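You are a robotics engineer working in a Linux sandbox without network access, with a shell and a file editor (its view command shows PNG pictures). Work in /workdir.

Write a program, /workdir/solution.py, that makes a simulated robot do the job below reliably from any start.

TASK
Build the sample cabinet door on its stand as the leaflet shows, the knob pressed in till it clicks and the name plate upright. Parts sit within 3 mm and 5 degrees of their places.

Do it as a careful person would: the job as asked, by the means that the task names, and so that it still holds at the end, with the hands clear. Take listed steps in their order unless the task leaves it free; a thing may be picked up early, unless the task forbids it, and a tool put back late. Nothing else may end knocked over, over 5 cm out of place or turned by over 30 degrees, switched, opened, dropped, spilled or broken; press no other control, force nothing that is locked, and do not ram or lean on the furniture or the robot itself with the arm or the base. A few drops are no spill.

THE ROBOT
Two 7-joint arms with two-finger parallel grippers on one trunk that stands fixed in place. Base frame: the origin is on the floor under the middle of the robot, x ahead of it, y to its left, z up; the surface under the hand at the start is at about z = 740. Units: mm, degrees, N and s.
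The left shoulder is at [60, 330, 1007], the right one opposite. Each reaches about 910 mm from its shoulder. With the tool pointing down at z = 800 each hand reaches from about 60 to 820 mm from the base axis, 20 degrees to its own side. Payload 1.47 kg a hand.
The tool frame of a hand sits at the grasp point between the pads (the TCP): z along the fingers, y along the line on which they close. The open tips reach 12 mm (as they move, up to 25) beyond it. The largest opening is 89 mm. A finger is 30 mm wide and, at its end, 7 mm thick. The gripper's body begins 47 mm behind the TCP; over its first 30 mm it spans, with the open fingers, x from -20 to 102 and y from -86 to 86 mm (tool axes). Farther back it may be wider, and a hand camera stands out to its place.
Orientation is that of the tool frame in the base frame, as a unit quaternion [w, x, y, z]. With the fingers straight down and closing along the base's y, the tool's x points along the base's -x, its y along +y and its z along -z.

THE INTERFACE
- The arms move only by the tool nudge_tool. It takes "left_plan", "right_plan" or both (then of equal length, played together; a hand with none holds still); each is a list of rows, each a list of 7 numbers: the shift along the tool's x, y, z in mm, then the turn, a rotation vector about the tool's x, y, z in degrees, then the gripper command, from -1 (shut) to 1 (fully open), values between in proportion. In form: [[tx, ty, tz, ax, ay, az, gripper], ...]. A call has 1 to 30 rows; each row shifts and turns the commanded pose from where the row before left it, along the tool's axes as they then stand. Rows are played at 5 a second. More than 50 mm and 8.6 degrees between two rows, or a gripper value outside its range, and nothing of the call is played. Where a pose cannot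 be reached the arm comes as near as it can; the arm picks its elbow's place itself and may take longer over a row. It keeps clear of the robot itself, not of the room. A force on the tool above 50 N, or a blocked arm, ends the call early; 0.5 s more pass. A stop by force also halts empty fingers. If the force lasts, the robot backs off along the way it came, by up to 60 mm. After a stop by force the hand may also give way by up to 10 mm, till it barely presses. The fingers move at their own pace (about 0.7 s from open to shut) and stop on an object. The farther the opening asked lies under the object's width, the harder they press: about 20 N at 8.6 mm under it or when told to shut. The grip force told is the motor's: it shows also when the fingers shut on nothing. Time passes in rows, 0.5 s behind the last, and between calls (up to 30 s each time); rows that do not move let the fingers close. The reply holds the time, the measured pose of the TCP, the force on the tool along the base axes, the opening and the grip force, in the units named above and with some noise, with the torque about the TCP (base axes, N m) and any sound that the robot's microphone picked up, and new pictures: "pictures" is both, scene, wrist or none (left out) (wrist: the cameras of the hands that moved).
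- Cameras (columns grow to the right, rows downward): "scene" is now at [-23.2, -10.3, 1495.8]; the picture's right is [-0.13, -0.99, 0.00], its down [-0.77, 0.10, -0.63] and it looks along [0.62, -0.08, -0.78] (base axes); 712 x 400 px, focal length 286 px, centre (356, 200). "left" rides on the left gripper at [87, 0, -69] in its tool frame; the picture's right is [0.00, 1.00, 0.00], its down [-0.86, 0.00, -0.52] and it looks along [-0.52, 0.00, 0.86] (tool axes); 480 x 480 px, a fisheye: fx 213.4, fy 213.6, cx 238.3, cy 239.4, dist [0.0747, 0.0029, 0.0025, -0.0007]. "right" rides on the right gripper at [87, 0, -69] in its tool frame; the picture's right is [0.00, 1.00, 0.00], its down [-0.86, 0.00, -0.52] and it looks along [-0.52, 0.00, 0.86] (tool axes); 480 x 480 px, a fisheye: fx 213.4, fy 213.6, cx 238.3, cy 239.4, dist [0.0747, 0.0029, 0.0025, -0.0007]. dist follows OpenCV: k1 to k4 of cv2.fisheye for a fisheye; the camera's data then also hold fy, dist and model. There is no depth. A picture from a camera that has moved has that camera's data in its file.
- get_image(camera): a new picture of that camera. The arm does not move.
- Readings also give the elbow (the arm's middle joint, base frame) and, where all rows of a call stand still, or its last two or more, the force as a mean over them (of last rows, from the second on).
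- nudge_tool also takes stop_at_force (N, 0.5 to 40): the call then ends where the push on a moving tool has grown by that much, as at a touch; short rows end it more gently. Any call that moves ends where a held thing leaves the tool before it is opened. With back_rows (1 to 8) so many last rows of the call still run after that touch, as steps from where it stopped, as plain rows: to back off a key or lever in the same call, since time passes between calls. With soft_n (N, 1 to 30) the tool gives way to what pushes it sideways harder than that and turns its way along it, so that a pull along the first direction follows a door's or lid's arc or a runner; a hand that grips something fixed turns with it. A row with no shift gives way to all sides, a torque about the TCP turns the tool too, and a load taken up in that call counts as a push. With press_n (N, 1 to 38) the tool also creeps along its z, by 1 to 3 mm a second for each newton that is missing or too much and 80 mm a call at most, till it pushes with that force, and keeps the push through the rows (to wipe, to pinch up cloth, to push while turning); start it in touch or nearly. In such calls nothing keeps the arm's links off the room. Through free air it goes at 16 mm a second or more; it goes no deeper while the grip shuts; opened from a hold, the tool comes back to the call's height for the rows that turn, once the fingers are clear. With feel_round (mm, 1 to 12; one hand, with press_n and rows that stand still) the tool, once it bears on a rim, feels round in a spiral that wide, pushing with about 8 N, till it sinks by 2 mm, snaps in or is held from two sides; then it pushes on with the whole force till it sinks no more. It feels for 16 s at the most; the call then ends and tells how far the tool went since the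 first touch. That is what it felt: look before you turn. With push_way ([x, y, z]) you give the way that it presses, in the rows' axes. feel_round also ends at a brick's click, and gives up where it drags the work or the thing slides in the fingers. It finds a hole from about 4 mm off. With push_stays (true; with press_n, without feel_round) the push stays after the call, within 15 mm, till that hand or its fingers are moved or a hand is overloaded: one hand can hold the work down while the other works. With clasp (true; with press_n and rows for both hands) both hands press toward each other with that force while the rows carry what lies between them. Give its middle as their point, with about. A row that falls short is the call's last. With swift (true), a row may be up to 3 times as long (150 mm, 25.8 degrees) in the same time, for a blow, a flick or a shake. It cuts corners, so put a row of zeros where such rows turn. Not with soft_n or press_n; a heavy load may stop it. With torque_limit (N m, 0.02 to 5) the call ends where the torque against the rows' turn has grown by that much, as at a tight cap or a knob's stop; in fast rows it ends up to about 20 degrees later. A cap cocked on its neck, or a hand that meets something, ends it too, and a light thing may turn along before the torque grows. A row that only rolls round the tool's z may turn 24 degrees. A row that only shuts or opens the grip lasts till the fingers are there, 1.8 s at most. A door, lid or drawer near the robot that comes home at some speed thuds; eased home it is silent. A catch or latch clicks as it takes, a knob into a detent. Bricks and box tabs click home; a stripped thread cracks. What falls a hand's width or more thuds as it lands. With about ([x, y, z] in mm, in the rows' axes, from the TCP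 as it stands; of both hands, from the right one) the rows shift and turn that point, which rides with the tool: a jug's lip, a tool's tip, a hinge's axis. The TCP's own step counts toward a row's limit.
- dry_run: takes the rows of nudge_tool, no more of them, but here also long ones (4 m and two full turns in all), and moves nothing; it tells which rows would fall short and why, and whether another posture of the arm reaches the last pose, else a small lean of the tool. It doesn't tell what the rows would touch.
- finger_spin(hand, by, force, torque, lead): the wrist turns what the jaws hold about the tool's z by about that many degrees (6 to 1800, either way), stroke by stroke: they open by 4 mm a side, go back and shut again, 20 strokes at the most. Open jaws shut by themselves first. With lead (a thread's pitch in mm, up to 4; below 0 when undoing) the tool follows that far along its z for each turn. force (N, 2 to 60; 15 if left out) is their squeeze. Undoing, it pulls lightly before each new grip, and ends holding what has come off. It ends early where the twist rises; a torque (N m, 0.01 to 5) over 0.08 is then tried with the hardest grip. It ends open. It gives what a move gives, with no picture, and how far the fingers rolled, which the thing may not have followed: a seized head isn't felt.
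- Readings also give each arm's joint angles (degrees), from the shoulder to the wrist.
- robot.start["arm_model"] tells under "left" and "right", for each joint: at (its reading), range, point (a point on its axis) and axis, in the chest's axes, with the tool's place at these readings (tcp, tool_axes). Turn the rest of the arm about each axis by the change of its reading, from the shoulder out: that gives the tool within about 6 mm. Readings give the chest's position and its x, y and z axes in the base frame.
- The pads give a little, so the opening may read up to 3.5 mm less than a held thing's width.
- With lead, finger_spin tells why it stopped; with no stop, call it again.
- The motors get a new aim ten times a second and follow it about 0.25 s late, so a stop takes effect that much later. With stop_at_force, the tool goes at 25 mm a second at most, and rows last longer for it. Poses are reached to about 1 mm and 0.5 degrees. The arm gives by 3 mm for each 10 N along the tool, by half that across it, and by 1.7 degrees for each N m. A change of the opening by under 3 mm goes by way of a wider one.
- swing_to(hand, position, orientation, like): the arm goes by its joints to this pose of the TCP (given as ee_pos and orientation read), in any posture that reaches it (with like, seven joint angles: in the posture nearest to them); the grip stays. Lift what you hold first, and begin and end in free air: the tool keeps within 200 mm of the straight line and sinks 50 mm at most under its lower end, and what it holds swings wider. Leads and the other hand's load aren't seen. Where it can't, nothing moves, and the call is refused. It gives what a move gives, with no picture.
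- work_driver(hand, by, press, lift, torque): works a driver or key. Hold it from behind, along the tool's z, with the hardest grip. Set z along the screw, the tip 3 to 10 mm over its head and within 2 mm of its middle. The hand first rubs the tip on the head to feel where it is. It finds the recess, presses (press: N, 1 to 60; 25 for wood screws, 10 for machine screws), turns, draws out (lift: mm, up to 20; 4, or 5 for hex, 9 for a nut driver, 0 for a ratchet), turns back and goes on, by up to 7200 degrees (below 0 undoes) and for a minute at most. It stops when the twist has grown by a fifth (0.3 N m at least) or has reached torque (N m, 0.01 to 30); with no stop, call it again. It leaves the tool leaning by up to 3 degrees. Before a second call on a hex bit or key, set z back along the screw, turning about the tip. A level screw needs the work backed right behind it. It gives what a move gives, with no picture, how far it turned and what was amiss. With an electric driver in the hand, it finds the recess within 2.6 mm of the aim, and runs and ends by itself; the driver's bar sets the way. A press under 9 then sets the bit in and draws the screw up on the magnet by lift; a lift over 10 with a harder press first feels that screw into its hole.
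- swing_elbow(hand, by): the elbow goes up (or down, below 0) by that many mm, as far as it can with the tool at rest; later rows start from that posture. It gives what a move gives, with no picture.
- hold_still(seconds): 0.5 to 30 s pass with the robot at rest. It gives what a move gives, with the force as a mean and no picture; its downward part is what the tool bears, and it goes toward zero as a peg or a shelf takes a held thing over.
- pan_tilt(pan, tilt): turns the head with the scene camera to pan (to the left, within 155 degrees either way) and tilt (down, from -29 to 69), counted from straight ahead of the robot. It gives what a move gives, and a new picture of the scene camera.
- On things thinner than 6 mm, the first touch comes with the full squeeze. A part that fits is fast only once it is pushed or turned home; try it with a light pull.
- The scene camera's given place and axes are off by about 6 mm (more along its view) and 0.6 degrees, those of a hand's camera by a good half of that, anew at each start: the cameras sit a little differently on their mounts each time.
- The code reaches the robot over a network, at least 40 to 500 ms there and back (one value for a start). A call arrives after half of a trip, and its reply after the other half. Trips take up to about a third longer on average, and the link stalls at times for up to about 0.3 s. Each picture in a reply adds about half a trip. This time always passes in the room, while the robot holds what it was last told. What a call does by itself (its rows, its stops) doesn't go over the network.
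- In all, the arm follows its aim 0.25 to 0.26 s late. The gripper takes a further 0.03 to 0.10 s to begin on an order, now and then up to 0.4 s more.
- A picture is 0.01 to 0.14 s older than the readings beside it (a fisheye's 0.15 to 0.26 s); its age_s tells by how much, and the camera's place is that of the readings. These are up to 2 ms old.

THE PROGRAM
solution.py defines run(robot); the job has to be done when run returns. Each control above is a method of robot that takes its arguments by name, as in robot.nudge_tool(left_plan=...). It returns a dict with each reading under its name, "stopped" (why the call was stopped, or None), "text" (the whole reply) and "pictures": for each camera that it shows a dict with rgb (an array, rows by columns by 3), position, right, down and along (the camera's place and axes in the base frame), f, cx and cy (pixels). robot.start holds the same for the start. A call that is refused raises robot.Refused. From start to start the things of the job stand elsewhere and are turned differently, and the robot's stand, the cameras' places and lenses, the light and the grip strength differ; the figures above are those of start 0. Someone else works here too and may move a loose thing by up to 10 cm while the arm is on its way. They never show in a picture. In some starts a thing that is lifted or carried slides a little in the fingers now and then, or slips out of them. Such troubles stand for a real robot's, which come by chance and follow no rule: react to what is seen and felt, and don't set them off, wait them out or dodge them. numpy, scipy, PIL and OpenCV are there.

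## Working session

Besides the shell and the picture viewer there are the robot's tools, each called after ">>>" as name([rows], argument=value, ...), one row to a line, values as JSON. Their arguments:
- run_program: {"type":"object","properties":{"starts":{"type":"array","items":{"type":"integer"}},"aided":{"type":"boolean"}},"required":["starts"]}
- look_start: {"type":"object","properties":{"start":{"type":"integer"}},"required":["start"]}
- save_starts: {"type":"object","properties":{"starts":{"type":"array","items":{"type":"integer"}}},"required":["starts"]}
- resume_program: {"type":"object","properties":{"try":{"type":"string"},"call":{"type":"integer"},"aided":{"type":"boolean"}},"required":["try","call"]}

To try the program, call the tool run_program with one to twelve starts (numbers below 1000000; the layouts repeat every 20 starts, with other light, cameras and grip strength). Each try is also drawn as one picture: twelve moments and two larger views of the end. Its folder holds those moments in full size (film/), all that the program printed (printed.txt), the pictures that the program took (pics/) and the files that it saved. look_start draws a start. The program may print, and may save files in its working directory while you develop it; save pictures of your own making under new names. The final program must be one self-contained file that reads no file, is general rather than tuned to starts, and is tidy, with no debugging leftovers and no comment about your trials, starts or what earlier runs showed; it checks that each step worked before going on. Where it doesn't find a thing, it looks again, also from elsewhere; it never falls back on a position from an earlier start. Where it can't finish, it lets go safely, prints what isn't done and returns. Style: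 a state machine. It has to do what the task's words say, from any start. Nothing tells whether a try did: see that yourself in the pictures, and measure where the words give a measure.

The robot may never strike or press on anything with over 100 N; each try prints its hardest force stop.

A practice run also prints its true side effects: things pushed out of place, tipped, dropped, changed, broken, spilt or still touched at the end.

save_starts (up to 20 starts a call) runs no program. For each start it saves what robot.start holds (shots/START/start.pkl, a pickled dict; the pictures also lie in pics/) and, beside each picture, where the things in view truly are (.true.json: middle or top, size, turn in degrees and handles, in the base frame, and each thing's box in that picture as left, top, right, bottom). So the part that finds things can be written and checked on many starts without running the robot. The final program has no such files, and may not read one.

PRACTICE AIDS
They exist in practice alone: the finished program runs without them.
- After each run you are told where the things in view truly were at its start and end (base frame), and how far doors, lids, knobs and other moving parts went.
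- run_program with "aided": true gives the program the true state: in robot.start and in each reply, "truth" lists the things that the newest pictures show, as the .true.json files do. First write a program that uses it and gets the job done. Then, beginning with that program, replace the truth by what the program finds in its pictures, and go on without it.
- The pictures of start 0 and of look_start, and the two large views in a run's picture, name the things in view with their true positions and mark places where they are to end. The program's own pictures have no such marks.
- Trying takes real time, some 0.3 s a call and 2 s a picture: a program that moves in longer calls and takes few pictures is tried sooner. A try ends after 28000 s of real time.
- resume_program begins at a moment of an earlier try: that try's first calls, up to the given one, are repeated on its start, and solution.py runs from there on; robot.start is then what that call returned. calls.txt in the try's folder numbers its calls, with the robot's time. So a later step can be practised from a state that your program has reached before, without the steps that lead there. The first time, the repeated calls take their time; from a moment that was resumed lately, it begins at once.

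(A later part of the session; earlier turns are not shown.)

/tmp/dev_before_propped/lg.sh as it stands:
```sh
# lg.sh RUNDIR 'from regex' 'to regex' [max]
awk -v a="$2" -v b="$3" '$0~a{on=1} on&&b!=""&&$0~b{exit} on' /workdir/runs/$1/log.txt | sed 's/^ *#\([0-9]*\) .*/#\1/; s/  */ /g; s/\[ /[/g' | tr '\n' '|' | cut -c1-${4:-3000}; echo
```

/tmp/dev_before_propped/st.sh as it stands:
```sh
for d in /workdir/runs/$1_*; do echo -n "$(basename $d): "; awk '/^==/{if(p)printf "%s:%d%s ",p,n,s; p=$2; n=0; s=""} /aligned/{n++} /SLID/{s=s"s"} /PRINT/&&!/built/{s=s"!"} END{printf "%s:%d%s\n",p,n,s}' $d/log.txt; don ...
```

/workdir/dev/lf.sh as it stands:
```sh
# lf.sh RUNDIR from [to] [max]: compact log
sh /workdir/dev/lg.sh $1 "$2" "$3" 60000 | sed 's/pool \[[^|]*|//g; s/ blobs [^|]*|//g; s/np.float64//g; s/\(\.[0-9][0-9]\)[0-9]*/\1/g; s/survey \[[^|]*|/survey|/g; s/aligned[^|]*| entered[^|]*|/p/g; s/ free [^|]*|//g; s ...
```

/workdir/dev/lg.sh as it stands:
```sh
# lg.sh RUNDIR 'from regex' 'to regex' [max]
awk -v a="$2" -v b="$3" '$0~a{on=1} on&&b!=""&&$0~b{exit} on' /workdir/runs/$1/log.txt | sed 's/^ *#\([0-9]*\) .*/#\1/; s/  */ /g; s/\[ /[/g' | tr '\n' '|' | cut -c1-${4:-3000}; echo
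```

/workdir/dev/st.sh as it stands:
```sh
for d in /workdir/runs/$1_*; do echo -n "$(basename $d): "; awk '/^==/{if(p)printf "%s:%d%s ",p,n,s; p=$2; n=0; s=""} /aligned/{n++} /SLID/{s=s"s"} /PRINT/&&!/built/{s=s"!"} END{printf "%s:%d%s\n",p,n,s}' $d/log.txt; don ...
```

>>> run_program(starts=[114,100,107,115,118,112,119,111,109,116,138,105])

```text
start 114: the program ran to its end; ended at 974 s after 593 calls; force stops 0; side effects: none; picture: runs/040_start114/film.png
truly, at the start (base frame, mm): sample stand middle [566.0, -27.0, 756.0], turned -82.0 degrees; plain stile middle [659.0, 175.0, 854.0], turned -81.0 degrees; drilled stile middle [596.0, 232.0, 854.0], turned -81.0 degrees; door rail middle [361.0, -59.0, 759.0], turned -100.0 degrees; door rail middle [417.0, 16.0, 759.0], turned -89.0 degrees; door panel middle [629.0, -263.0, 814.0], turned -94.0 degrees; crown moulding middle [283.0, -109.0, 751.0], turned -89.0 degrees; name plate middle [554.0, -258.0, 773.0], turned -94.0 degrees; square knob middle [485.0, 180.0, 750.0], turned -169.0 degrees; slate strip middle [526.0, 337.0, 746.0], turned -87.0 degrees; stile holder middle [597.0, 199.0, 755.0], turned -81.0 degrees; amber strip middle [576.0, 337.0, 746.0], turned -94.0 degrees; panel holder middle [594.0, -261.0, 754.0], turned -94.0 degrees; pearl strip middle [626.0, 337.0, 746.0], turned -88.0 degrees; black strip middle [541.0, 477.0, 746.0], turned -88.0 degrees
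truly, at the end (base frame, mm): sample stand middle [566.0, -27.0, 756.0], turned -82.0 degrees; plain stile middle [565.0, 50.0, 856.0], turned -82.0 degrees; drilled stile middle [586.0, -101.0, 856.0], turned -82.0 degrees; door rail middle [576.0, -25.0, 791.0], turned -82.0 degrees; door rail middle [576.0, -26.0, 943.0], turned -82.0 degrees; door panel middle [576.0, -26.0, 867.0], turned -82.0 degrees; crown moulding middle [576.0, -25.0, 965.0], turned 98.0 degrees; name plate middle [525.0, -33.0, 775.0], turned -82.0 degrees; square knob middle [570.0, -108.0, 917.0], turned -75.0 degrees
panel: the part sticks in its joint
panel: the part sticks in its joint
The door is built.

start 100: the program ran to its end; ended at 641 s after 470 calls; force stops 0; side effects: none; picture: runs/040_start100/film.png
truly, at the start (base frame, mm): sample stand middle [575.0, -127.0, 756.0], turned -87.0 degrees; plain stile middle [635.0, 47.0, 854.0], turned -94.0 degrees; drilled stile middle [587.0, 117.0, 854.0], turned -94.0 degrees; door rail middle [469.0, -364.0, 759.0], turned 89.0 degrees; door rail middle [444.0, -54.0, 759.0], turned -96.0 degrees; door panel middle [651.0, -362.0, 814.0], turned -88.0 degrees; crown moulding middle [371.0, -55.0, 751.0], turned 96.0 degrees; name plate middle [576.0, -365.0, 773.0], turned -88.0 degrees; square knob middle [698.0, 2.0, 758.0], turned 64.0 degrees; stile holder middle [579.0, 84.0, 755.0], turned -94.0 degrees; slate strip middle [576.0, 237.0, 746.0], turned -87.0 degrees; panel holder middle [616.0, -363.0, 754.0], turned -88.0 degrees; amber strip middle [626.0, 237.0, 746.0], turned -94.0 degrees
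truly, at the end (base frame, mm): sample stand middle [575.0, -127.0, 756.0], turned -87.0 degrees; plain stile middle [581.0, -50.0, 856.0], turned -87.0 degrees; drilled stile middle [588.0, -202.0, 856.0], turned -87.0 degrees; door rail middle [585.0, -126.0, 791.0], turned 93.0 degrees; door rail middle [585.0, -126.0, 943.0], turned -87.0 degrees; door panel middle [585.0, -127.0, 867.0], turned -87.0 degrees; crown moulding middle [585.0, -127.0, 964.0], turned 93.0 degrees; name plate middle [533.0, -129.0, 775.0], turned -88.0 degrees; square knob middle [571.0, -208.0, 917.0], turned -87.0 degrees
The door is built.

start 107: the program ran to its end; ended at 762 s after 502 calls; force stops 0; side effects: none; picture: runs/040_start107/film.png
truly, at the start (base frame, mm): sample stand middle [541.0, -93.0, 756.0], turned 91.0 degrees; plain stile middle [641.0, 98.0, 854.0], turned -100.0 degrees; drilled stile middle [601.0, 173.0, 854.0], turned -100.0 degrees; door rail middle [379.0, 170.0, 759.0], turned -171.0 degrees; door rail middle [423.0, -33.0, 759.0], turned -87.0 degrees; door panel middle [465.0, -307.0, 814.0], turned -87.0 degrees; crown moulding middle [291.0, -146.0, 751.0], turned -85.0 degrees; name plate middle [390.0, -311.0, 773.0], turned -87.0 degrees; square knob middle [333.0, 88.0, 758.0], turned 120.0 degrees; panel holder middle [430.0, -309.0, 754.0], turned -87.0 degrees; wick cup middle [566.0, -436.0, 769.0], turned -90.0 degrees; stile holder middle [590.0, 141.0, 755.0], turned -100.0 degrees; slate strip middle [526.0, 287.0, 746.0], turned -87.0 degrees; basil pot middle [671.0, -436.0, 791.0], turned -90.0 degrees; amber strip middle [576.0, 287.0, 746.0], turned -94.0 degrees
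truly, at the end (base frame, mm): sample stand middle [541.0, -93.0, 756.0], turned 91.0 degrees; plain stile middle [532.0, -169.0, 856.0], turned 91.0 degrees; drilled stile middle [530.0, -17.0, 856.0], turned 91.0 degrees; door rail middle [531.0, -93.0, 791.0], turned -89.0 degrees; door rail middle [531.0, -93.0, 943.0], turned -89.0 degrees; door panel middle [531.0, -94.0, 867.0], turned -89.0 degrees; crown moulding middle [531.0, -92.0, 964.0], turned -89.0 degrees; square knob middle [547.0, -12.0, 917.0], turned 86.0 degrees; panel holder middle [430.0, -309.0, 754.0], turned -87.0 degrees
The door is built.

start 115: the program ran to its end; ended at 931 s after 615 calls; force stops 0; side effects: none; picture: runs/040_start115/film.png
truly, at the start (base frame, mm): sample stand middle [616.0, -82.0, 756.0], turned 175.0 degrees; plain stile middle [698.0, 70.0, 854.0], turned -95.0 degrees; drilled stile middle [651.0, 140.0, 854.0], turned -95.0 degrees; door rail middle [416.0, -127.0, 759.0], turned -92.0 degrees; door rail middle [459.0, -61.0, 759.0], turned -86.0 degrees; door panel middle [593.0, -340.0, 814.0], turned -116.0 degrees; crown moulding middle [347.0, -184.0, 751.0], turned -82.0 degrees; name plate middle [526.0, -307.0, 773.0], turned -116.0 degrees; square knob middle [395.0, 55.0, 758.0], turned 125.0 degrees; slate strip middle [576.0, 237.0, 746.0], turned -87.0 degrees; stile holder middle [643.0, 108.0, 755.0], turned -95.0 degrees; panel holder middle [562.0, -325.0, 754.0], turned -116.0 degrees; amber strip middle [626.0, 237.0, 746.0], turned -94.0 degrees; pearl strip middle [676.0, 237.0, 746.0], turned -88.0 degrees; black strip middle [591.0, 377.0, 746.0], turned -88.0 degrees; copper strip middle [651.0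, 377.0, 746.0], turned -89.0 degrees
truly, at the end (base frame, mm): sample stand middle [616.0, -82.0, 756.0], turned 175.0 degrees; plain stile middle [691.0, -99.0, 856.0], turned 175.0 degrees; drilled stile middle [539.0, -85.0, 856.0], turned 174.0 degrees; door rail middle [615.0, -92.0, 791.0], turned 175.0 degrees; door rail middle [615.0, -92.0, 943.0], turned -5.0 degrees; door panel middle [616.0, -92.0, 867.0], turned 175.0 degrees; crown moulding middle [615.0, -92.0, 964.0], turned -5.0 degrees; name plate middle [620.0, -40.0, 775.0], turned 175.0 degrees; square knob middle [536.0, -68.0, 917.0], turned -6.0 degrees
crown: the fingers met something
The door is built.

start 118: the program ran to its end; ended at 655 s after 460 calls; force stops 0; side effects: none; picture: runs/040_start118/film.png
truly, at the start (base frame, mm): sample stand middle [471.0, -213.0, 756.0], turned -95.0 degrees; plain stile middle [552.0, -38.0, 854.0], turned -96.0 degrees; drilled stile middle [507.0, 33.0, 854.0], turned -96.0 degrees; door rail middle [331.0, -249.0, 759.0], turned -90.0 degrees; door rail middle [369.0, -208.0, 759.0], turned -90.0 degrees; door panel middle [546.0, -436.0, 814.0], turned -73.0 degrees; crown moulding middle [232.0, -140.0, 751.0], turned 92.0 degrees; name plate middle [475.0, -458.0, 773.0], turned -73.0 degrees; square knob middle [575.0, -189.0, 758.0], turned -174.0 degrees; stile holder middle [498.0, 1.0, 755.0], turned -96.0 degrees; slate strip middle [476.0, 137.0, 746.0], turned -87.0 degrees; amber strip middle [526.0, 137.0, 746.0], turned -94.0 degrees; wick cup middle [516.0, -586.0, 769.0], turned -90.0 degrees; pearl strip middle [576.0, 137.0, 746.0], turned -88.0 degrees; panel holder middle [513.0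, -446.0, 754.0], turned -73.0 degrees; basil pot middle [621.0, -586.0, 791.0], turned -90.0 degrees
truly, at the end (base frame, mm): sample stand middle [471.0, -213.0, 756.0], turned -95.0 degrees; plain stile middle [487.0, -138.0, 856.0], turned -94.0 degrees; drilled stile middle [475.0, -290.0, 856.0], turned -95.0 degrees; door rail middle [481.0, -214.0, 791.0], turned 85.0 degrees; door rail middle [481.0, -214.0, 943.0], turned -95.0 degrees; door panel middle [481.0, -215.0, 867.0], turned -95.0 degrees; crown moulding middle [481.0, -214.0, 964.0], turned 85.0 degrees; name plate middle [429.0, -210.0, 775.0], turned -95.0 degrees; square knob middle [457.0, -294.0, 917.0], turned -95.0 degrees; panel holder middle [513.0, -446.0, 754.0], turned -73.0 degrees
The door is built.

start 112: the program ran to its end; ended at 968 s after 606 calls; force stops 0; side effects: none; picture: runs/040_start112/film.png
truly, at the start (base frame, mm): sample stand middle [517.0, -122.0, 756.0], turned 97.0 degrees; plain stile middle [586.0, 60.0, 854.0], turned -89.0 degrees; drilled stile middle [532.0, 125.0, 854.0], turned -89.0 degrees; door rail middle [349.0, -259.0, 759.0], turned -55.0 degrees; door rail middle [368.0, -73.0, 759.0], turned -83.0 degrees; door panel middle [579.0, -359.0, 814.0], turned -98.0 degrees; crown moulding middle [251.0, -55.0, 751.0], turned 93.0 degrees; name plate middle [505.0, -349.0, 773.0], turned -98.0 degrees; square knob middle [687.0, 132.0, 758.0], turned -77.0 degrees; panel holder middle [544.0, -354.0, 754.0], turned -98.0 degrees; wick cup middle [516.0, -486.0, 769.0], turned -90.0 degrees; stile holder middle [528.0, 92.0, 755.0], turned -89.0 degrees; slate strip middle [476.0, 237.0, 746.0], turned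 -87.0 degrees; leaflet middle [764.0, -209.0, 873.0], turned -89.0 degrees; basil pot middle [621.0, -486.0, 791.0], turned -90.0 degrees; amber strip middle [526.0, 237.0, 746.0], turned -94.0 degrees
truly, at the end (base frame, mm): sample stand middle [516.0, -122.0, 756.0], turned 97.0 degrees; plain stile middle [517.0, -199.0, 856.0], turned 98.0 degrees; drilled stile middle [497.0, -48.0, 856.0], turned 97.0 degrees; door rail middle [506.0, -123.0, 791.0], turned -83.0 degrees; door rail middle [507.0, -124.0, 943.0], turned -82.0 degrees; door panel middle [507.0, -124.0, 867.0], turned -83.0 degrees; crown moulding middle [507.0, -123.0, 964.0], turned 98.0 degrees; name plate middle [558.0, -117.0, 775.0], turned 98.0 degrees; square knob middle [513.0, -41.0, 917.0], turned 100.0 degrees; wick cup middle [516.0, -486.0, 769.0], turned -90.0 degrees; black strip middle [491.0, 377.0, 746.0], turned -88.0 degrees
knob: the right hand lost its load
The door is built.

start 119: the program ran to its end; ended at 633 s after 459 calls; force stops 0; side effects: none; picture: runs/040_start119/film.png
truly, at the start (base frame, mm): sample stand middle [515.0, -90.0, 756.0], turned 95.0 degrees; plain stile middle [459.0, 104.0, 854.0], turned -82.0 degrees; drilled stile middle [398.0, 163.0, 854.0], turned -82.0 degrees; door rail middle [399.0, -330.0, 759.0], turned 122.0 degrees; door rail middle [371.0, -43.0, 759.0], turned -85.0 degrees; door panel middle [593.0, -316.0, 814.0], turned -96.0 degrees; crown moulding middle [268.0, -150.0, 751.0], turned -97.0 degrees; name plate middle [518.0, -308.0, 773.0], turned -96.0 degrees; square knob middle [460.0, 238.0, 750.0], turned 147.0 degrees; stile holder middle [397.0, 129.0, 755.0], turned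 -82.0 degrees; slate strip middle [477.0, 288.0, 746.0], turned -86.0 degrees; amber strip middle [526.0, 287.0, 746.0], turned -94.0 degrees; pearl strip middle [576.0, 287.0, 746.0], turned -88.0 degrees
truly, at the end (base frame, mm): sample stand middle [515.0, -90.0, 756.0], turned 95.0 degrees; plain stile middle [512.0, -166.0, 856.0], turned 95.0 degrees; drilled stile middle [498.0, -15.0, 856.0], turned 95.0 degrees; door rail middle [505.0, -90.0, 791.0], turned 95.0 degrees; door rail middle [505.0, -91.0, 943.0], turned -85.0 degrees; door panel middle [505.0, -91.0, 867.0], turned -85.0 degrees; crown moulding middle [505.0, -90.0, 964.0], turned -85.0 degrees; name plate middle [557.0, -86.0, 775.0], turned 95.0 degrees; square knob middle [515.0, -8.0, 917.0], turned -85.0 degrees; wick cup middle [516.0, -436.0, 769.0], turned -90.0 degrees; black strip middle [491.0, 427.0, 746.0], turned -88.0 degrees; wick cup middle [516.0, -518.0, 769.0], turned -90.0 degrees
The door is built.

start 111: the program ran to its end; ended at 887 s after 481 calls; force stops 0; side effects: none; picture: runs/040_start111/film.png
truly, at the start (base frame, mm): sample stand middle [538.0, -181.0, 756.0], turned -91.0 degrees; plain stile middle [653.0, -2.0, 854.0], turned -89.0 degrees; drilled stile middle [599.0, 63.0, 854.0], turned -89.0 degrees; door rail middle [419.0, -10.0, 759.0], turned 3.0 degrees; door rail middle [418.0, -116.0, 759.0], turned -89.0 degrees; door panel middle [566.0, -411.0, 814.0], turned -90.0 degrees; crown moulding middle [328.0, -193.0, 751.0], turned -87.0 degrees; name plate middle [491.0, -410.0, 773.0], turned -90.0 degrees; square knob middle [467.0, 134.0, 750.0], turned 37.0 degrees; amber strip middle [471.0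, 202.0, 746.0], turned -83.0 degrees; slate strip middle [526.0, 187.0, 746.0], turned -87.0 degrees; panel holder middle [531.0, -410.0, 754.0], turned -90.0 degrees; stile holder middle [595.0, 30.0, 755.0], turned -89.0 degrees; pearl strip middle [626.0, 187.0, 746.0], turned -88.0 degrees; black strip middle [541.0, 327.0, 746.0], turned -88.0 degrees; copper strip middle [601.0, 327.0, 746.0], turned -89.0 degrees
truly, at the end (base frame, mm): sample stand middle [538.0, -181.0, 756.0], turned -91.0 degrees; plain stile middle [549.0, -105.0, 856.0], turned -90.0 degrees; drilled stile middle [546.0, -257.0, 856.0], turned -91.0 degrees; door rail middle [548.0, -181.0, 791.0], turned -91.0 degrees; door rail middle [548.0, -180.0, 943.0], turned -91.0 degrees; door panel middle [548.0, -180.0, 867.0], turned -91.0 degrees; crown moulding middle [548.0, -181.0, 964.0], turned -91.0 degrees; name plate middle [496.0, -180.0, 775.0], turned -90.0 degrees; square knob middle [529.0, -262.0, 917.0], turned 89.0 degrees
The door is built.

start 109: the program ran to its end; ended at 817 s after 447 calls; force stops 0; side effects: none; picture: runs/040_start109/film.png
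truly, at the start (base frame, mm): sample stand middle [539.0, -229.0, 756.0], turned 90.0 degrees; plain stile middle [650.0, -36.0, 854.0], turned -98.0 degrees; drilled stile middle [607.0, 37.0, 854.0], turned -98.0 degrees; door rail middle [433.0, -436.0, 759.0], turned -85.0 degrees; door rail middle [426.0, -145.0, 759.0], turned -92.0 degrees; door panel middle [616.0, -463.0, 814.0], turned -97.0 degrees; crown moulding middle [345.0, -243.0, 751.0], turned -97.0 degrees; name plate middle [542.0, -454.0, 773.0], turned -97.0 degrees; square knob middle [656.0, -182.0, 758.0], turned 88.0 degrees; stile holder middle [597.0, 5.0, 755.0], turned -98.0 degrees; slate strip middle [526.0, 137.0, 746.0], turned -87.0 degrees; amber strip middle [576.0, 137.0, 746.0], turned -94.0 degrees; pearl strip middle [626.0, 137.0, 746.0], turned -88.0 degrees; square stone tile middle [691.0, 137.0, 746.0], turned -96.0 degrees; black strip middle [541.0, 277.0, 746.0], turned -88.0 degrees; copper strip middle [601.0, 277.0, 746.0], turned -89.0 degrees
truly, at the end (base frame, mm): sample stand middle [539.0, -229.0, 756.0], turned 90.0 degrees; plain stile middle [530.0, -306.0, 856.0], turned 90.0 degrees; drilled stile middle [528.0, -153.0, 856.0], turned 91.0 degrees; door rail middle [529.0, -230.0, 791.0], turned -89.0 degrees; door rail middle [529.0, -229.0, 943.0], turned -89.0 degrees; door panel middle [529.0, -228.0, 867.0], turned -89.0 degrees; crown moulding middle [530.0, -229.0, 965.0], turned -90.0 degrees; name plate middle [542.0, -454.0, 773.0], turned -97.0 degrees
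knob: the part is not where it was
knob: no grasp serves
knob: no grasp serves
knob: no grasp serves
knob: no grasp serves
knob: no grasp serves
knob: no grasp serves
knob: no grasp serves
knob: no grasp serves
knob: no grasp serves
Not done: knob, name plate

start 116: the program ran to its end; ended at 730 s after 513 calls; force stops 0; side effects: none; picture: runs/040_start116/film.png
truly, at the start (base frame, mm): sample stand middle [552.0, -166.0, 756.0], turned -92.0 degrees; plain stile middle [623.0, 22.0, 854.0], turned -83.0 degrees; drilled stile middle [563.0, 81.0, 854.0], turned -83.0 degrees; door rail middle [377.0, -410.0, 759.0], turned 120.0 degrees; door rail middle [449.0, -112.0, 759.0], turned -82.0 degrees; door panel middle [606.0, -405.0, 814.0], turned -100.0 degrees; crown moulding middle [344.0, -51.0, 751.0], turned -103.0 degrees; name plate middle [532.0, -393.0, 773.0], turned -100.0 degrees; square knob middle [665.0, -154.0, 758.0], turned -108.0 degrees; panel holder middle [571.0, -399.0, 754.0], turned -100.0 degrees; stile holder middle [562.0, 48.0, 755.0], turned -83.0 degrees; slate strip middle [526.0, 187.0, 746.0], turned -87.0 degrees; wick cup middle [566.0, -536.0, 769.0], turned -90.0 degrees; amber strip middle [576.0, 187.0, 746.0], turned -94.0 degrees; pearl strip middle [626.0, 187.0, 746.0], turned -88.0 degrees; basil pot middle [671.0, -536.0, 791.0], turned -90.0 degrees
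truly, at the end (base frame, mm): sample stand middle [552.0, -166.0, 756.0], turned -92.0 degrees; plain stile middle [565.0, -90.0, 856.0], turned -92.0 degrees; drilled stile middle [559.0, -242.0, 856.0], turned -92.0 degrees; door rail middle [562.0, -166.0, 791.0], turned 88.0 degrees; door rail middle [562.0, -166.0, 943.0], turned -92.0 degrees; door panel middle [562.0, -166.0, 867.0], turned -92.0 degrees; crown moulding middle [562.0, -166.0, 964.0], turned -92.0 degrees; name plate middle [510.0, -164.0, 775.0], turned -92.0 degrees; square knob middle [542.0, -247.0, 917.0], turned 99.0 degrees
crown: the fingers met something
The door is built.

start 138: the program ran to its end; ended at 675 s after 470 calls; force stops 0; side effects: none; picture: runs/040_start138/film.png
truly, at the start (base frame, mm): sample stand middle [471.0, -213.0, 756.0], turned -95.0 degrees; plain stile middle [552.0, -38.0, 854.0], turned -96.0 degrees; drilled stile middle [507.0, 33.0, 854.0], turned -96.0 degrees; door rail middle [331.0, -249.0, 759.0], turned -90.0 degrees; door rail middle [369.0, -208.0, 759.0], turned -90.0 degrees; door panel middle [546.0, -436.0, 814.0], turned -73.0 degrees; crown moulding middle [232.0, -140.0, 751.0], turned 92.0 degrees; name plate middle [475.0, -458.0, 773.0], turned -73.0 degrees; square knob middle [575.0, -189.0, 758.0], turned -174.0 degrees; stile holder middle [498.0, 1.0, 755.0], turned -96.0 degrees; slate strip middle [476.0, 137.0, 746.0], turned -87.0 degrees; amber strip middle [526.0, 137.0, 746.0], turned -94.0 degrees; pearl strip middle [576.0, 137.0, 746.0], turned -88.0 degrees; square stone tile middle [641.0, 137.0, 746.0], turned -96.0 degrees; panel holder middle [513.0, -446.0, 754.0],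 turned -73.0 degrees; black strip middle [491.0, 277.0, 746.0], turned -88.0 degrees
truly, at the end (base frame, mm): sample stand middle [471.0, -213.0, 756.0], turned -95.0 degrees; plain stile middle [487.0, -138.0, 856.0], turned -94.0 degrees; drilled stile middle [475.0, -290.0, 856.0], turned -95.0 degrees; door rail middle [481.0, -215.0, 791.0], turned 85.0 degrees; door rail middle [481.0, -214.0, 943.0], turned -95.0 degrees; door panel middle [481.0, -214.0, 867.0], turned -95.0 degrees; crown moulding middle [481.0, -215.0, 964.0], turned 85.0 degrees; name plate middle [429.0, -210.0, 775.0], turned -95.0 degrees; square knob middle [457.0, -294.0, 917.0], turned -95.0 degrees; panel holder middle [512.0, -445.0, 754.0], turned -74.0 degrees
The door is built.

start 105: the program ran to its end; ended at 876 s after 570 calls; force stops 0; side effects: none; picture: runs/040_start105/film.png
truly, at the start (base frame, mm): sample stand middle [525.0, -122.0, 756.0], turned 100.0 degrees; plain stile middle [558.0, 87.0, 854.0], turned -90.0 degrees; drilled stile middle [505.0, 153.0, 854.0], turned -90.0 degrees; door rail middle [333.0, -301.0, 759.0], turned 77.0 degrees; door rail middle [367.0, -105.0, 759.0], turned -93.0 degrees; door panel middle [594.0, -350.0, 814.0], turned -78.0 degrees; crown moulding middle [261.0, -116.0, 751.0], turned -92.0 degrees; name plate middle [520.0, -366.0, 773.0], turned -78.0 degrees; square knob middle [361.0, -2.0, 758.0], turned -137.0 degrees; panel holder middle [559.0, -357.0, 754.0], turned -78.0 degrees; wick cup middle [516.0, -486.0, 769.0], turned -90.0 degrees; stile holder middle [500.0, 120.0, 755.0], turned -90.0 degrees; basil pot middle [621.0, -486.0, 791.0], turned -90.0 degrees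; slate strip middle [476.0, 237.0, 746.0], turned -87.0 degrees; wick cup middle [516.0, -568.0, 769.0], turned -90.0 degrees; amber strip middle [526.0, 237.0, 746.0], turned -94.0 degrees
truly, at the end (base frame, mm): sample stand middle [524.0, -122.0, 756.0], turned 100.0 degrees; plain stile middle [528.0, -199.0, 856.0], turned 100.0 degrees; drilled stile middle [501.0, -49.0, 856.0], turned 100.0 degrees; door rail middle [514.0, -124.0, 791.0], turned 100.0 degrees; door rail middle [514.0, -124.0, 943.0], turned -80.0 degrees; door panel middle [514.0, -124.0, 867.0], turned -80.0 degrees; crown moulding middle [514.0, -123.0, 964.0], turned -80.0 degrees; name plate middle [566.0, -114.0, 775.0], turned 100.0 degrees; square knob middle [517.0, -41.0, 917.0], turned 100.0 degrees; wick cup middle [516.0, -486.0, 769.0], turned -90.0 degrees; black strip middle [491.0, 377.0, 746.0], turned -88.0 degrees
The door is built.
```

```bash
cd /workdir/dev; sh st.sh 040; sh lf.sh 040_start109 'foresee' '== plain' 1500;  sh lf.sh 040_start109 '== crown' '' 5000
```

```text
040_start100: plain:3 drilled:3 lower:1 panel:1 upper:1 crown:1 knob:1 name:1
040_start105: knob:0 plain:4s drilled:1 lower:1 panel:1 upper:1 crown:2 knob:7 name:1
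040_start107: knob:0 plain:1 drilled:2 lower:1 panel:1 upper:1 crown:1s knob:1 name:1
040_start109: knob:0! plain:1s drilled:3s lower:1s panel:1 upper:1 crown:1!!!!!!!!!!
040_start111: knob:0s plain:3 drilled:1 lower:1 panel:1 upper:1 crown:1s knob:1 name:1s
040_start112: plain:1 drilled:1 lower:1 panel:1 upper:1 crown:1 knob:0s knob:0 knob:0! knob:1 name:1s
040_start114: plain:2 drilled:1 lower:1 panel:4!s! upper:1s crown:1ss knob:9s name:1
040_start115: plain:4 drilled:2 lower:1 panel:17ss upper:1 crown:0! crown:1s knob:1 name:1
040_start116: knob:0 plain:2 drilled:1 lower:1s panel:1s upper:1s crown:0! crown:1s knob:1 name:1
040_start118: plain:2 drilled:2 lower:1 panel:1s upper:1 crown:1 knob:1 name:1
040_start119: plain:1s drilled:2 lower:1 panel:1 upper:1s crown:1 knob:1 name:1
040_start138: plain:4 drilled:1 lower:1s panel:1 upper:1 crown:1 knob:1 name:1
foresee lower rail 7.14|foresee upper rail 2.33|foresee crown 2.84|#13-#14|foresee knob 21.74|== knob right 26 16.52 lean [30. 43.] 7.14 0 fence 2 t 120.5|#15| seen 0.23 0.19 0.72 55.45|#16| unseen 0.05 78.63|PRINT knob: the part is not where it was|#17-#18|foresee knob None|

== crown right 45 2.85 lean [0.3 0.3] 0.0 8 fence 2 t 462.4|#66| seen 0.83 0.23 0.8 121.18|#67| seen 0.36 0.03 0.7 90.99| grip 44.9 28.4| grip 44.9 28.3|#68-#69| held [-0. -0.9 1.2] [-0. -0.5 0. ] 0.81 78.11 78.11 |#70-#71| held [0.2 -0.1 1.3] [0.1 -0.4 0.2] 0.83 97.47 97.47 |#72| door [0. -0.7] -0.1 0.59 363.83|#73-#74| held [0.1 -0.5 1.4] [0.1 -0.3 0.2] 0.85 99.94 99.94 | door [0. -0.] -0.0 0.59 366.73| p pressed [0.7 -1.4 -2.4] [-1.4, -1.8, 11.4]|#75| sits 3.23 0.36 0.93 121.52|PRINT knob: no grasp serves|#76-#77|PRINT knob: no grasp serves|#78-#79|PRINT knob: no grasp serves|#80-#81|PRINT knob: no grasp serves|#82-#83|PRINT knob: no grasp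 serves|#84-#85|PRINT knob: no grasp serves|#86-#87|PRINT knob: no grasp serves|#88-#89|PRINT knob: no grasp serves|#90-#91|PRINT knob: no grasp serves|PRINT Not done: knob, name plate|
```

View /workdir/runs/040_start109/film.png

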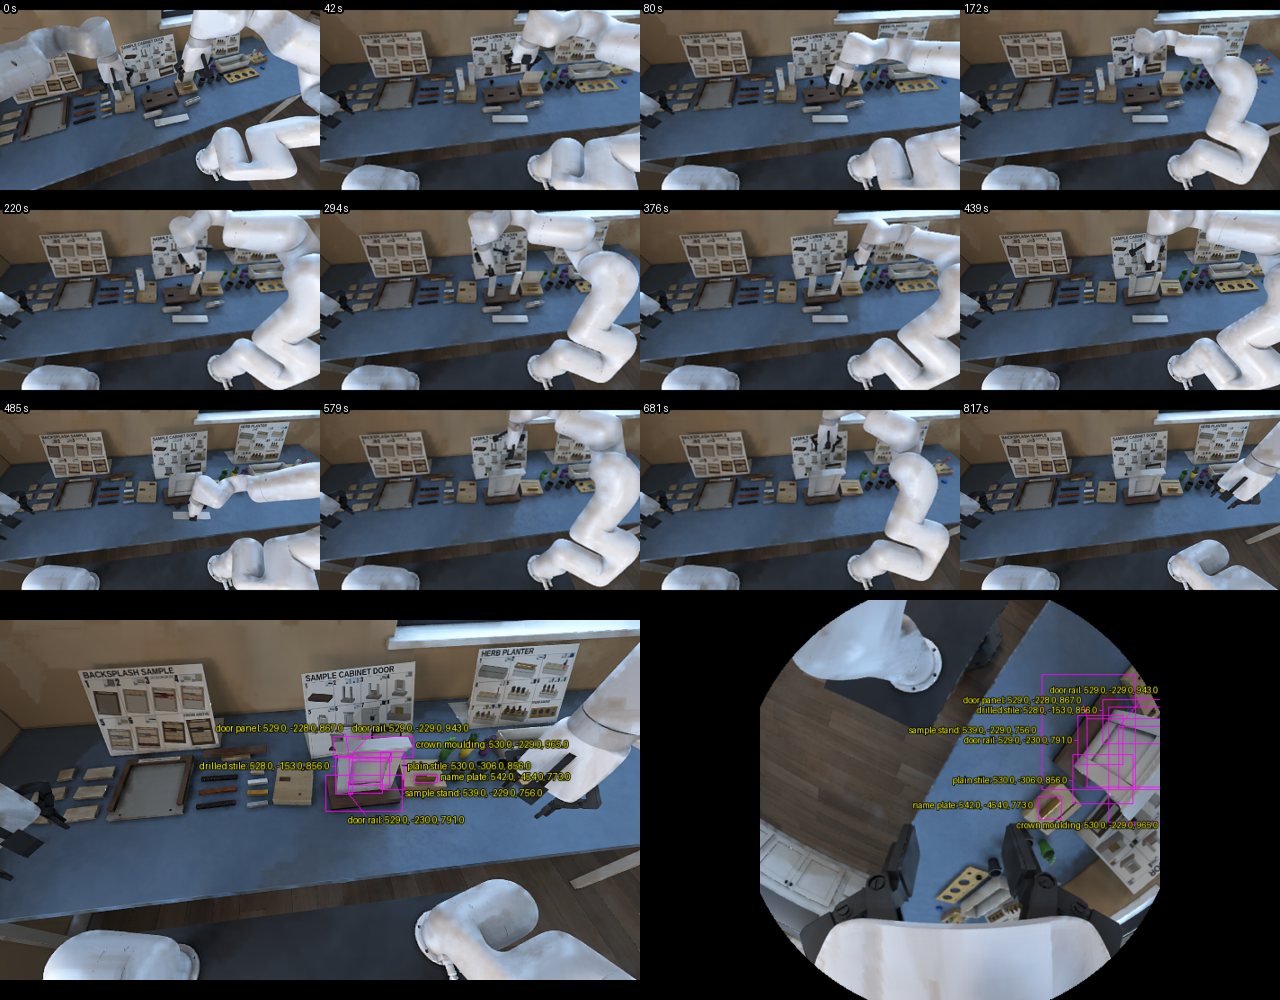

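```bash
cd /workdir/dev; export OMP_NUM_THREADS=1; nproc; cat t33.py; cat dv.py; cat t21.py; python3 t33.py 40.109 knob 14 15 16 17 18 76
```

```text
1
from dv import *
V,m=load(sys.argv[1]); settled(V,m); print(m); ims=[]
for k in map(int,sys.argv[3:]):
    v=V[k]; B=v.bench(); b=B[[n for n in KIT if n.startswith(sys.argv[2])][0]]; S=B['stand']
    print(k,v.name,S.T[:3,3],yaw_of(S.T),'cam in stand',apply(inv(S.T),v.T[:3,3]))
    s=5; im=overlay(v,[b]+B.family(S),s,None,0.6); c=((v.project(b.placed(v.tools)[:3,3][None])[0]+.5)*s).astype(int); c=np.clip(c,310,np.array(im.shape[1::-1])-310)
    ims.append(im[c[1]-310:c[1]+310,c[0]-310:c[0]+310])
save('/workdir/v.png',grid(ims,2))
import sys,glob,pickle,os,time
sys.path.insert(0,'/workdir/dev')
for _f in [f for f in ('head','geo','shapes','kin','plan','vision','find','rig','job') if os.path.exists('/workdir/dev/%s.py'%f)]:
    exec(compile(open('/workdir/dev/%s.py'%_f).read(),_f+'.py','exec'))
exec(open('/workdir/dev/truth.py').read())
def log(*a): print(*[np.round(x, 1 if isinstance(x, np.ndarray) else 2) if isinstance(x, (np.ndarray, float)) else x for x in a])
from view import save,grid,ticks,gam
np.set_printoptions(precision=2,suppress=True,linewidth=160)
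def yaw_of(T):
    return np.degrees(np.arctan2(T[1, 0], T[0, 0]))


def qR(q): return Rotation.from_quat([*q[1:],q[0]]).as_matrix()
def rect(v,o,u,w_,W,H,s,g=0.6):
    U,Vv=np.meshgrid((np.arange(int(W*s))+.5)/s-W/2,(np.arange(int(H*s))+.5)/s-H/2)
    P=np.array(o,float)+U[...,None]*np.array(u,float)+Vv[...,None]*np.array(w_,float)
    m=v.project(P).astype(np.float32)
    return ticks(gam(np.clip(cv2.remap(v.image,m,None,cv2.INTER_CUBIC),0,255),g),W,H,s,5 if W<=100 else 10)
def overlay(v,bodies,s=2,crop=None,g=0.7,others=()):
    im=gam(np.clip(cv2.resize(v.image,None,fx=s,fy=s,interpolation=cv2.INTER_CUBIC),0,255),g); allp=[]
    for b in bodies:
        P=apply(b.placed(v.tools),b.shape.points); ok=v.visible(P,list(bodies)+list(others))
        uv=(v.project(P[ok])+0.5)*s-0.5; allp.append(uv)
        for p in uv: cv2.circle(im,(int(round(p[0]*16)),int(round(p[1]*16))),12,(255,0,0),-1,cv2.LINE_AA,4)
    if crop:
        c=np.vstack(allp).mean(0).astype(int) if len(np.vstack(allp)) else np.array(im.shape[1::-1])//2
        x0=int(np.clip(c[0]-crop//2,0,im.shape[1]-crop)); y0=int(np.clip(c[1]-crop//2,0,im.shape[0]-crop)); im=im[y0:y0+crop,x0:x0+crop]
    return im
def load(run):
    S=pickle.load(open(glob.glob("/workdir/runs/%s/shots.pkl"%("%03d_*"%int(run) if str(run).isdigit() else "%03d_start%s"%(int(run.split(".")[0]),run.split(".")[1])))[0],'rb'))
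    mounts={k:np.zeros(6) for k in ('left','right','scene')}; V=[]
    for d in S:
        if d['data']['rgb'].ndim<3: d['data']['rgb']=cv2.imdecode(d['data']['rgb'],1)
        v=View(d['data'],mounts[d['name']],d['tools'],d['blocks']); v.name=d['name']; v.tag=d['tag']; v.truth=d['truth']; v.time=d['time']; v.raw=d
        v.bench=lambda d=d:bench_(d['bodies'])
        V.append(v)
    return V,mounts
def settled(V,mounts):
    for v in V: mounts[v.name][:]=v.raw['mount']
def bench_(d):
    B=Bench()
    for k,(T,hand,base,seat) in d.items():
        if k in B: B[k].T,B[k].hand,B[k].base,B[k].seat=T,hand,base and B[base],seat
    return B
def truth_of(V):
    T={}
    for v in V:
        for t in v.truth: T[t['name'],t['tilt']>90 and 'rail' in t['name']]=t
    return true_bodies(T.values())
def err(b,t):
    if b.T is None: return 'NONE'
    return '%.1f/%.0f'%(norm(b.middle-t.middle),min(gap(b.T@u,t.T)[1] for u in b.shape.turns))
# the knob's plans on the bench as a recorded run surveyed it
from t2 import *
def real(run):
    V,m=load(run); settled(V,m)
    n=next(k for k,v in enumerate(V) if 'reach' in v.tag); B=V[n].bench()
    first=[v for v in V[:n] if 'survey' in v.tag]
    d=pickle.load(open('/workdir/shots/0/start.pkl','rb'))
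    chest=pose(d['chest position'],np.array(d['chest axes']).T); chains={h:Chain(V[0].raw['model'][h],chest) for h in HANDS}
    P=Planner(chains,B); ys=np.concatenate([apply(b.T,b.shape.corners)[:,1] for b in B.known(B['leaflet'])])
    P.unknown=[box(200,1100,*span,TABLE,TABLE+105) for span in ((ys.max()+60,1200),(-1200,ys.min()-60))]
    return B,P,bare_spots(first)+[B[k].middle[:2] for k in ('crown','lower rail','upper rail','knob')]
if __name__=='__main__':
  for run in sys.argv[1:]:
    B,P,spots=real(run); S=B['stand'].T; b=B['knob']; out=['knob %s up %.1f'%(b.middle.round(),b.T[2,2]),'%d spots'%len(spots)]; t=time.time()
    G=lambda st:[Goal(S@st.seat@u,S[:3,:3]@st.way,st.travel,st.slide,0) for u in B[st.part].shape.turns]
    keep={st.part:B[st.part].T for st in STEPS[:6]}
    for st in STEPS[:6]: B[st.part].T=S@st.seat
    p=P.direct(b,G(STEPS[6]),patience=20)
    for k,T in keep.items(): B[k].T=T
    if not p or p.cost>=AWKWARD:
        q=P.by_table(b,G(STEPS[6]),spots,[])
        out.append('EARLY(%s) %s'%(p and round(p.cost,1),desc(b,q) if q else 'NONE'))
        if q: b.T=q.delivery.goal.T
    for st in STEPS[:6]: B[st.part].T=S@st.seat
    o=''
    for n in range(3):
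        p=P.direct(b,G(STEPS[6]))
        if p and p.cost<=AWKWARD: break
        q=P.by_table(b,G(STEPS[6]),spots,[])
        if not q or (p and p.cost<q.cost): break
        o+=' via[%s up%.1f]'%(desc(b,q),q.delivery.goal.T[2,2]); b.T=q.delivery.goal.T
    print(run,' | '.join(out),'|',o,desc(b,p) if p else 'NONE','%.0fs'%(time.time()-t),flush=True)
{'left': array([ 0.53,  1.81,  8.12, -0.07, -0.14,  0.24]), 'right': array([-1.05, -0.9 , -1.09, -0.36,  0.16,  0.42]), 'scene': array([ 1.31, -4.2 ,  5.5 ,  0.07,  0.73,  0.67])}
14 right [ 538.49 -229.49  740.  ] 90.30257656187823 cam in stand [ 104.72 -126.46  197.76]
15 right [ 538.49 -229.49  740.  ] 90.30257656187823 cam in stand [-100.83 -110.98  116.94]
16 right [ 538.49 -229.49  740.  ] 90.30257656187823 cam in stand [ -70.73 -111.53   64.54]
17 right [ 538.49 -229.49  740.  ] 90.30257656187823 cam in stand [ 57.87 -59.52 198.16]
18 right [ 538.49 -229.49  740.  ] 90.30257656187823 cam in stand [ 105.62 -125.87  197.86]
76 right [ 539.2  -228.67  740.  ] 90.25496079446154 cam in stand [  2.4  -39.22 359.26]
```

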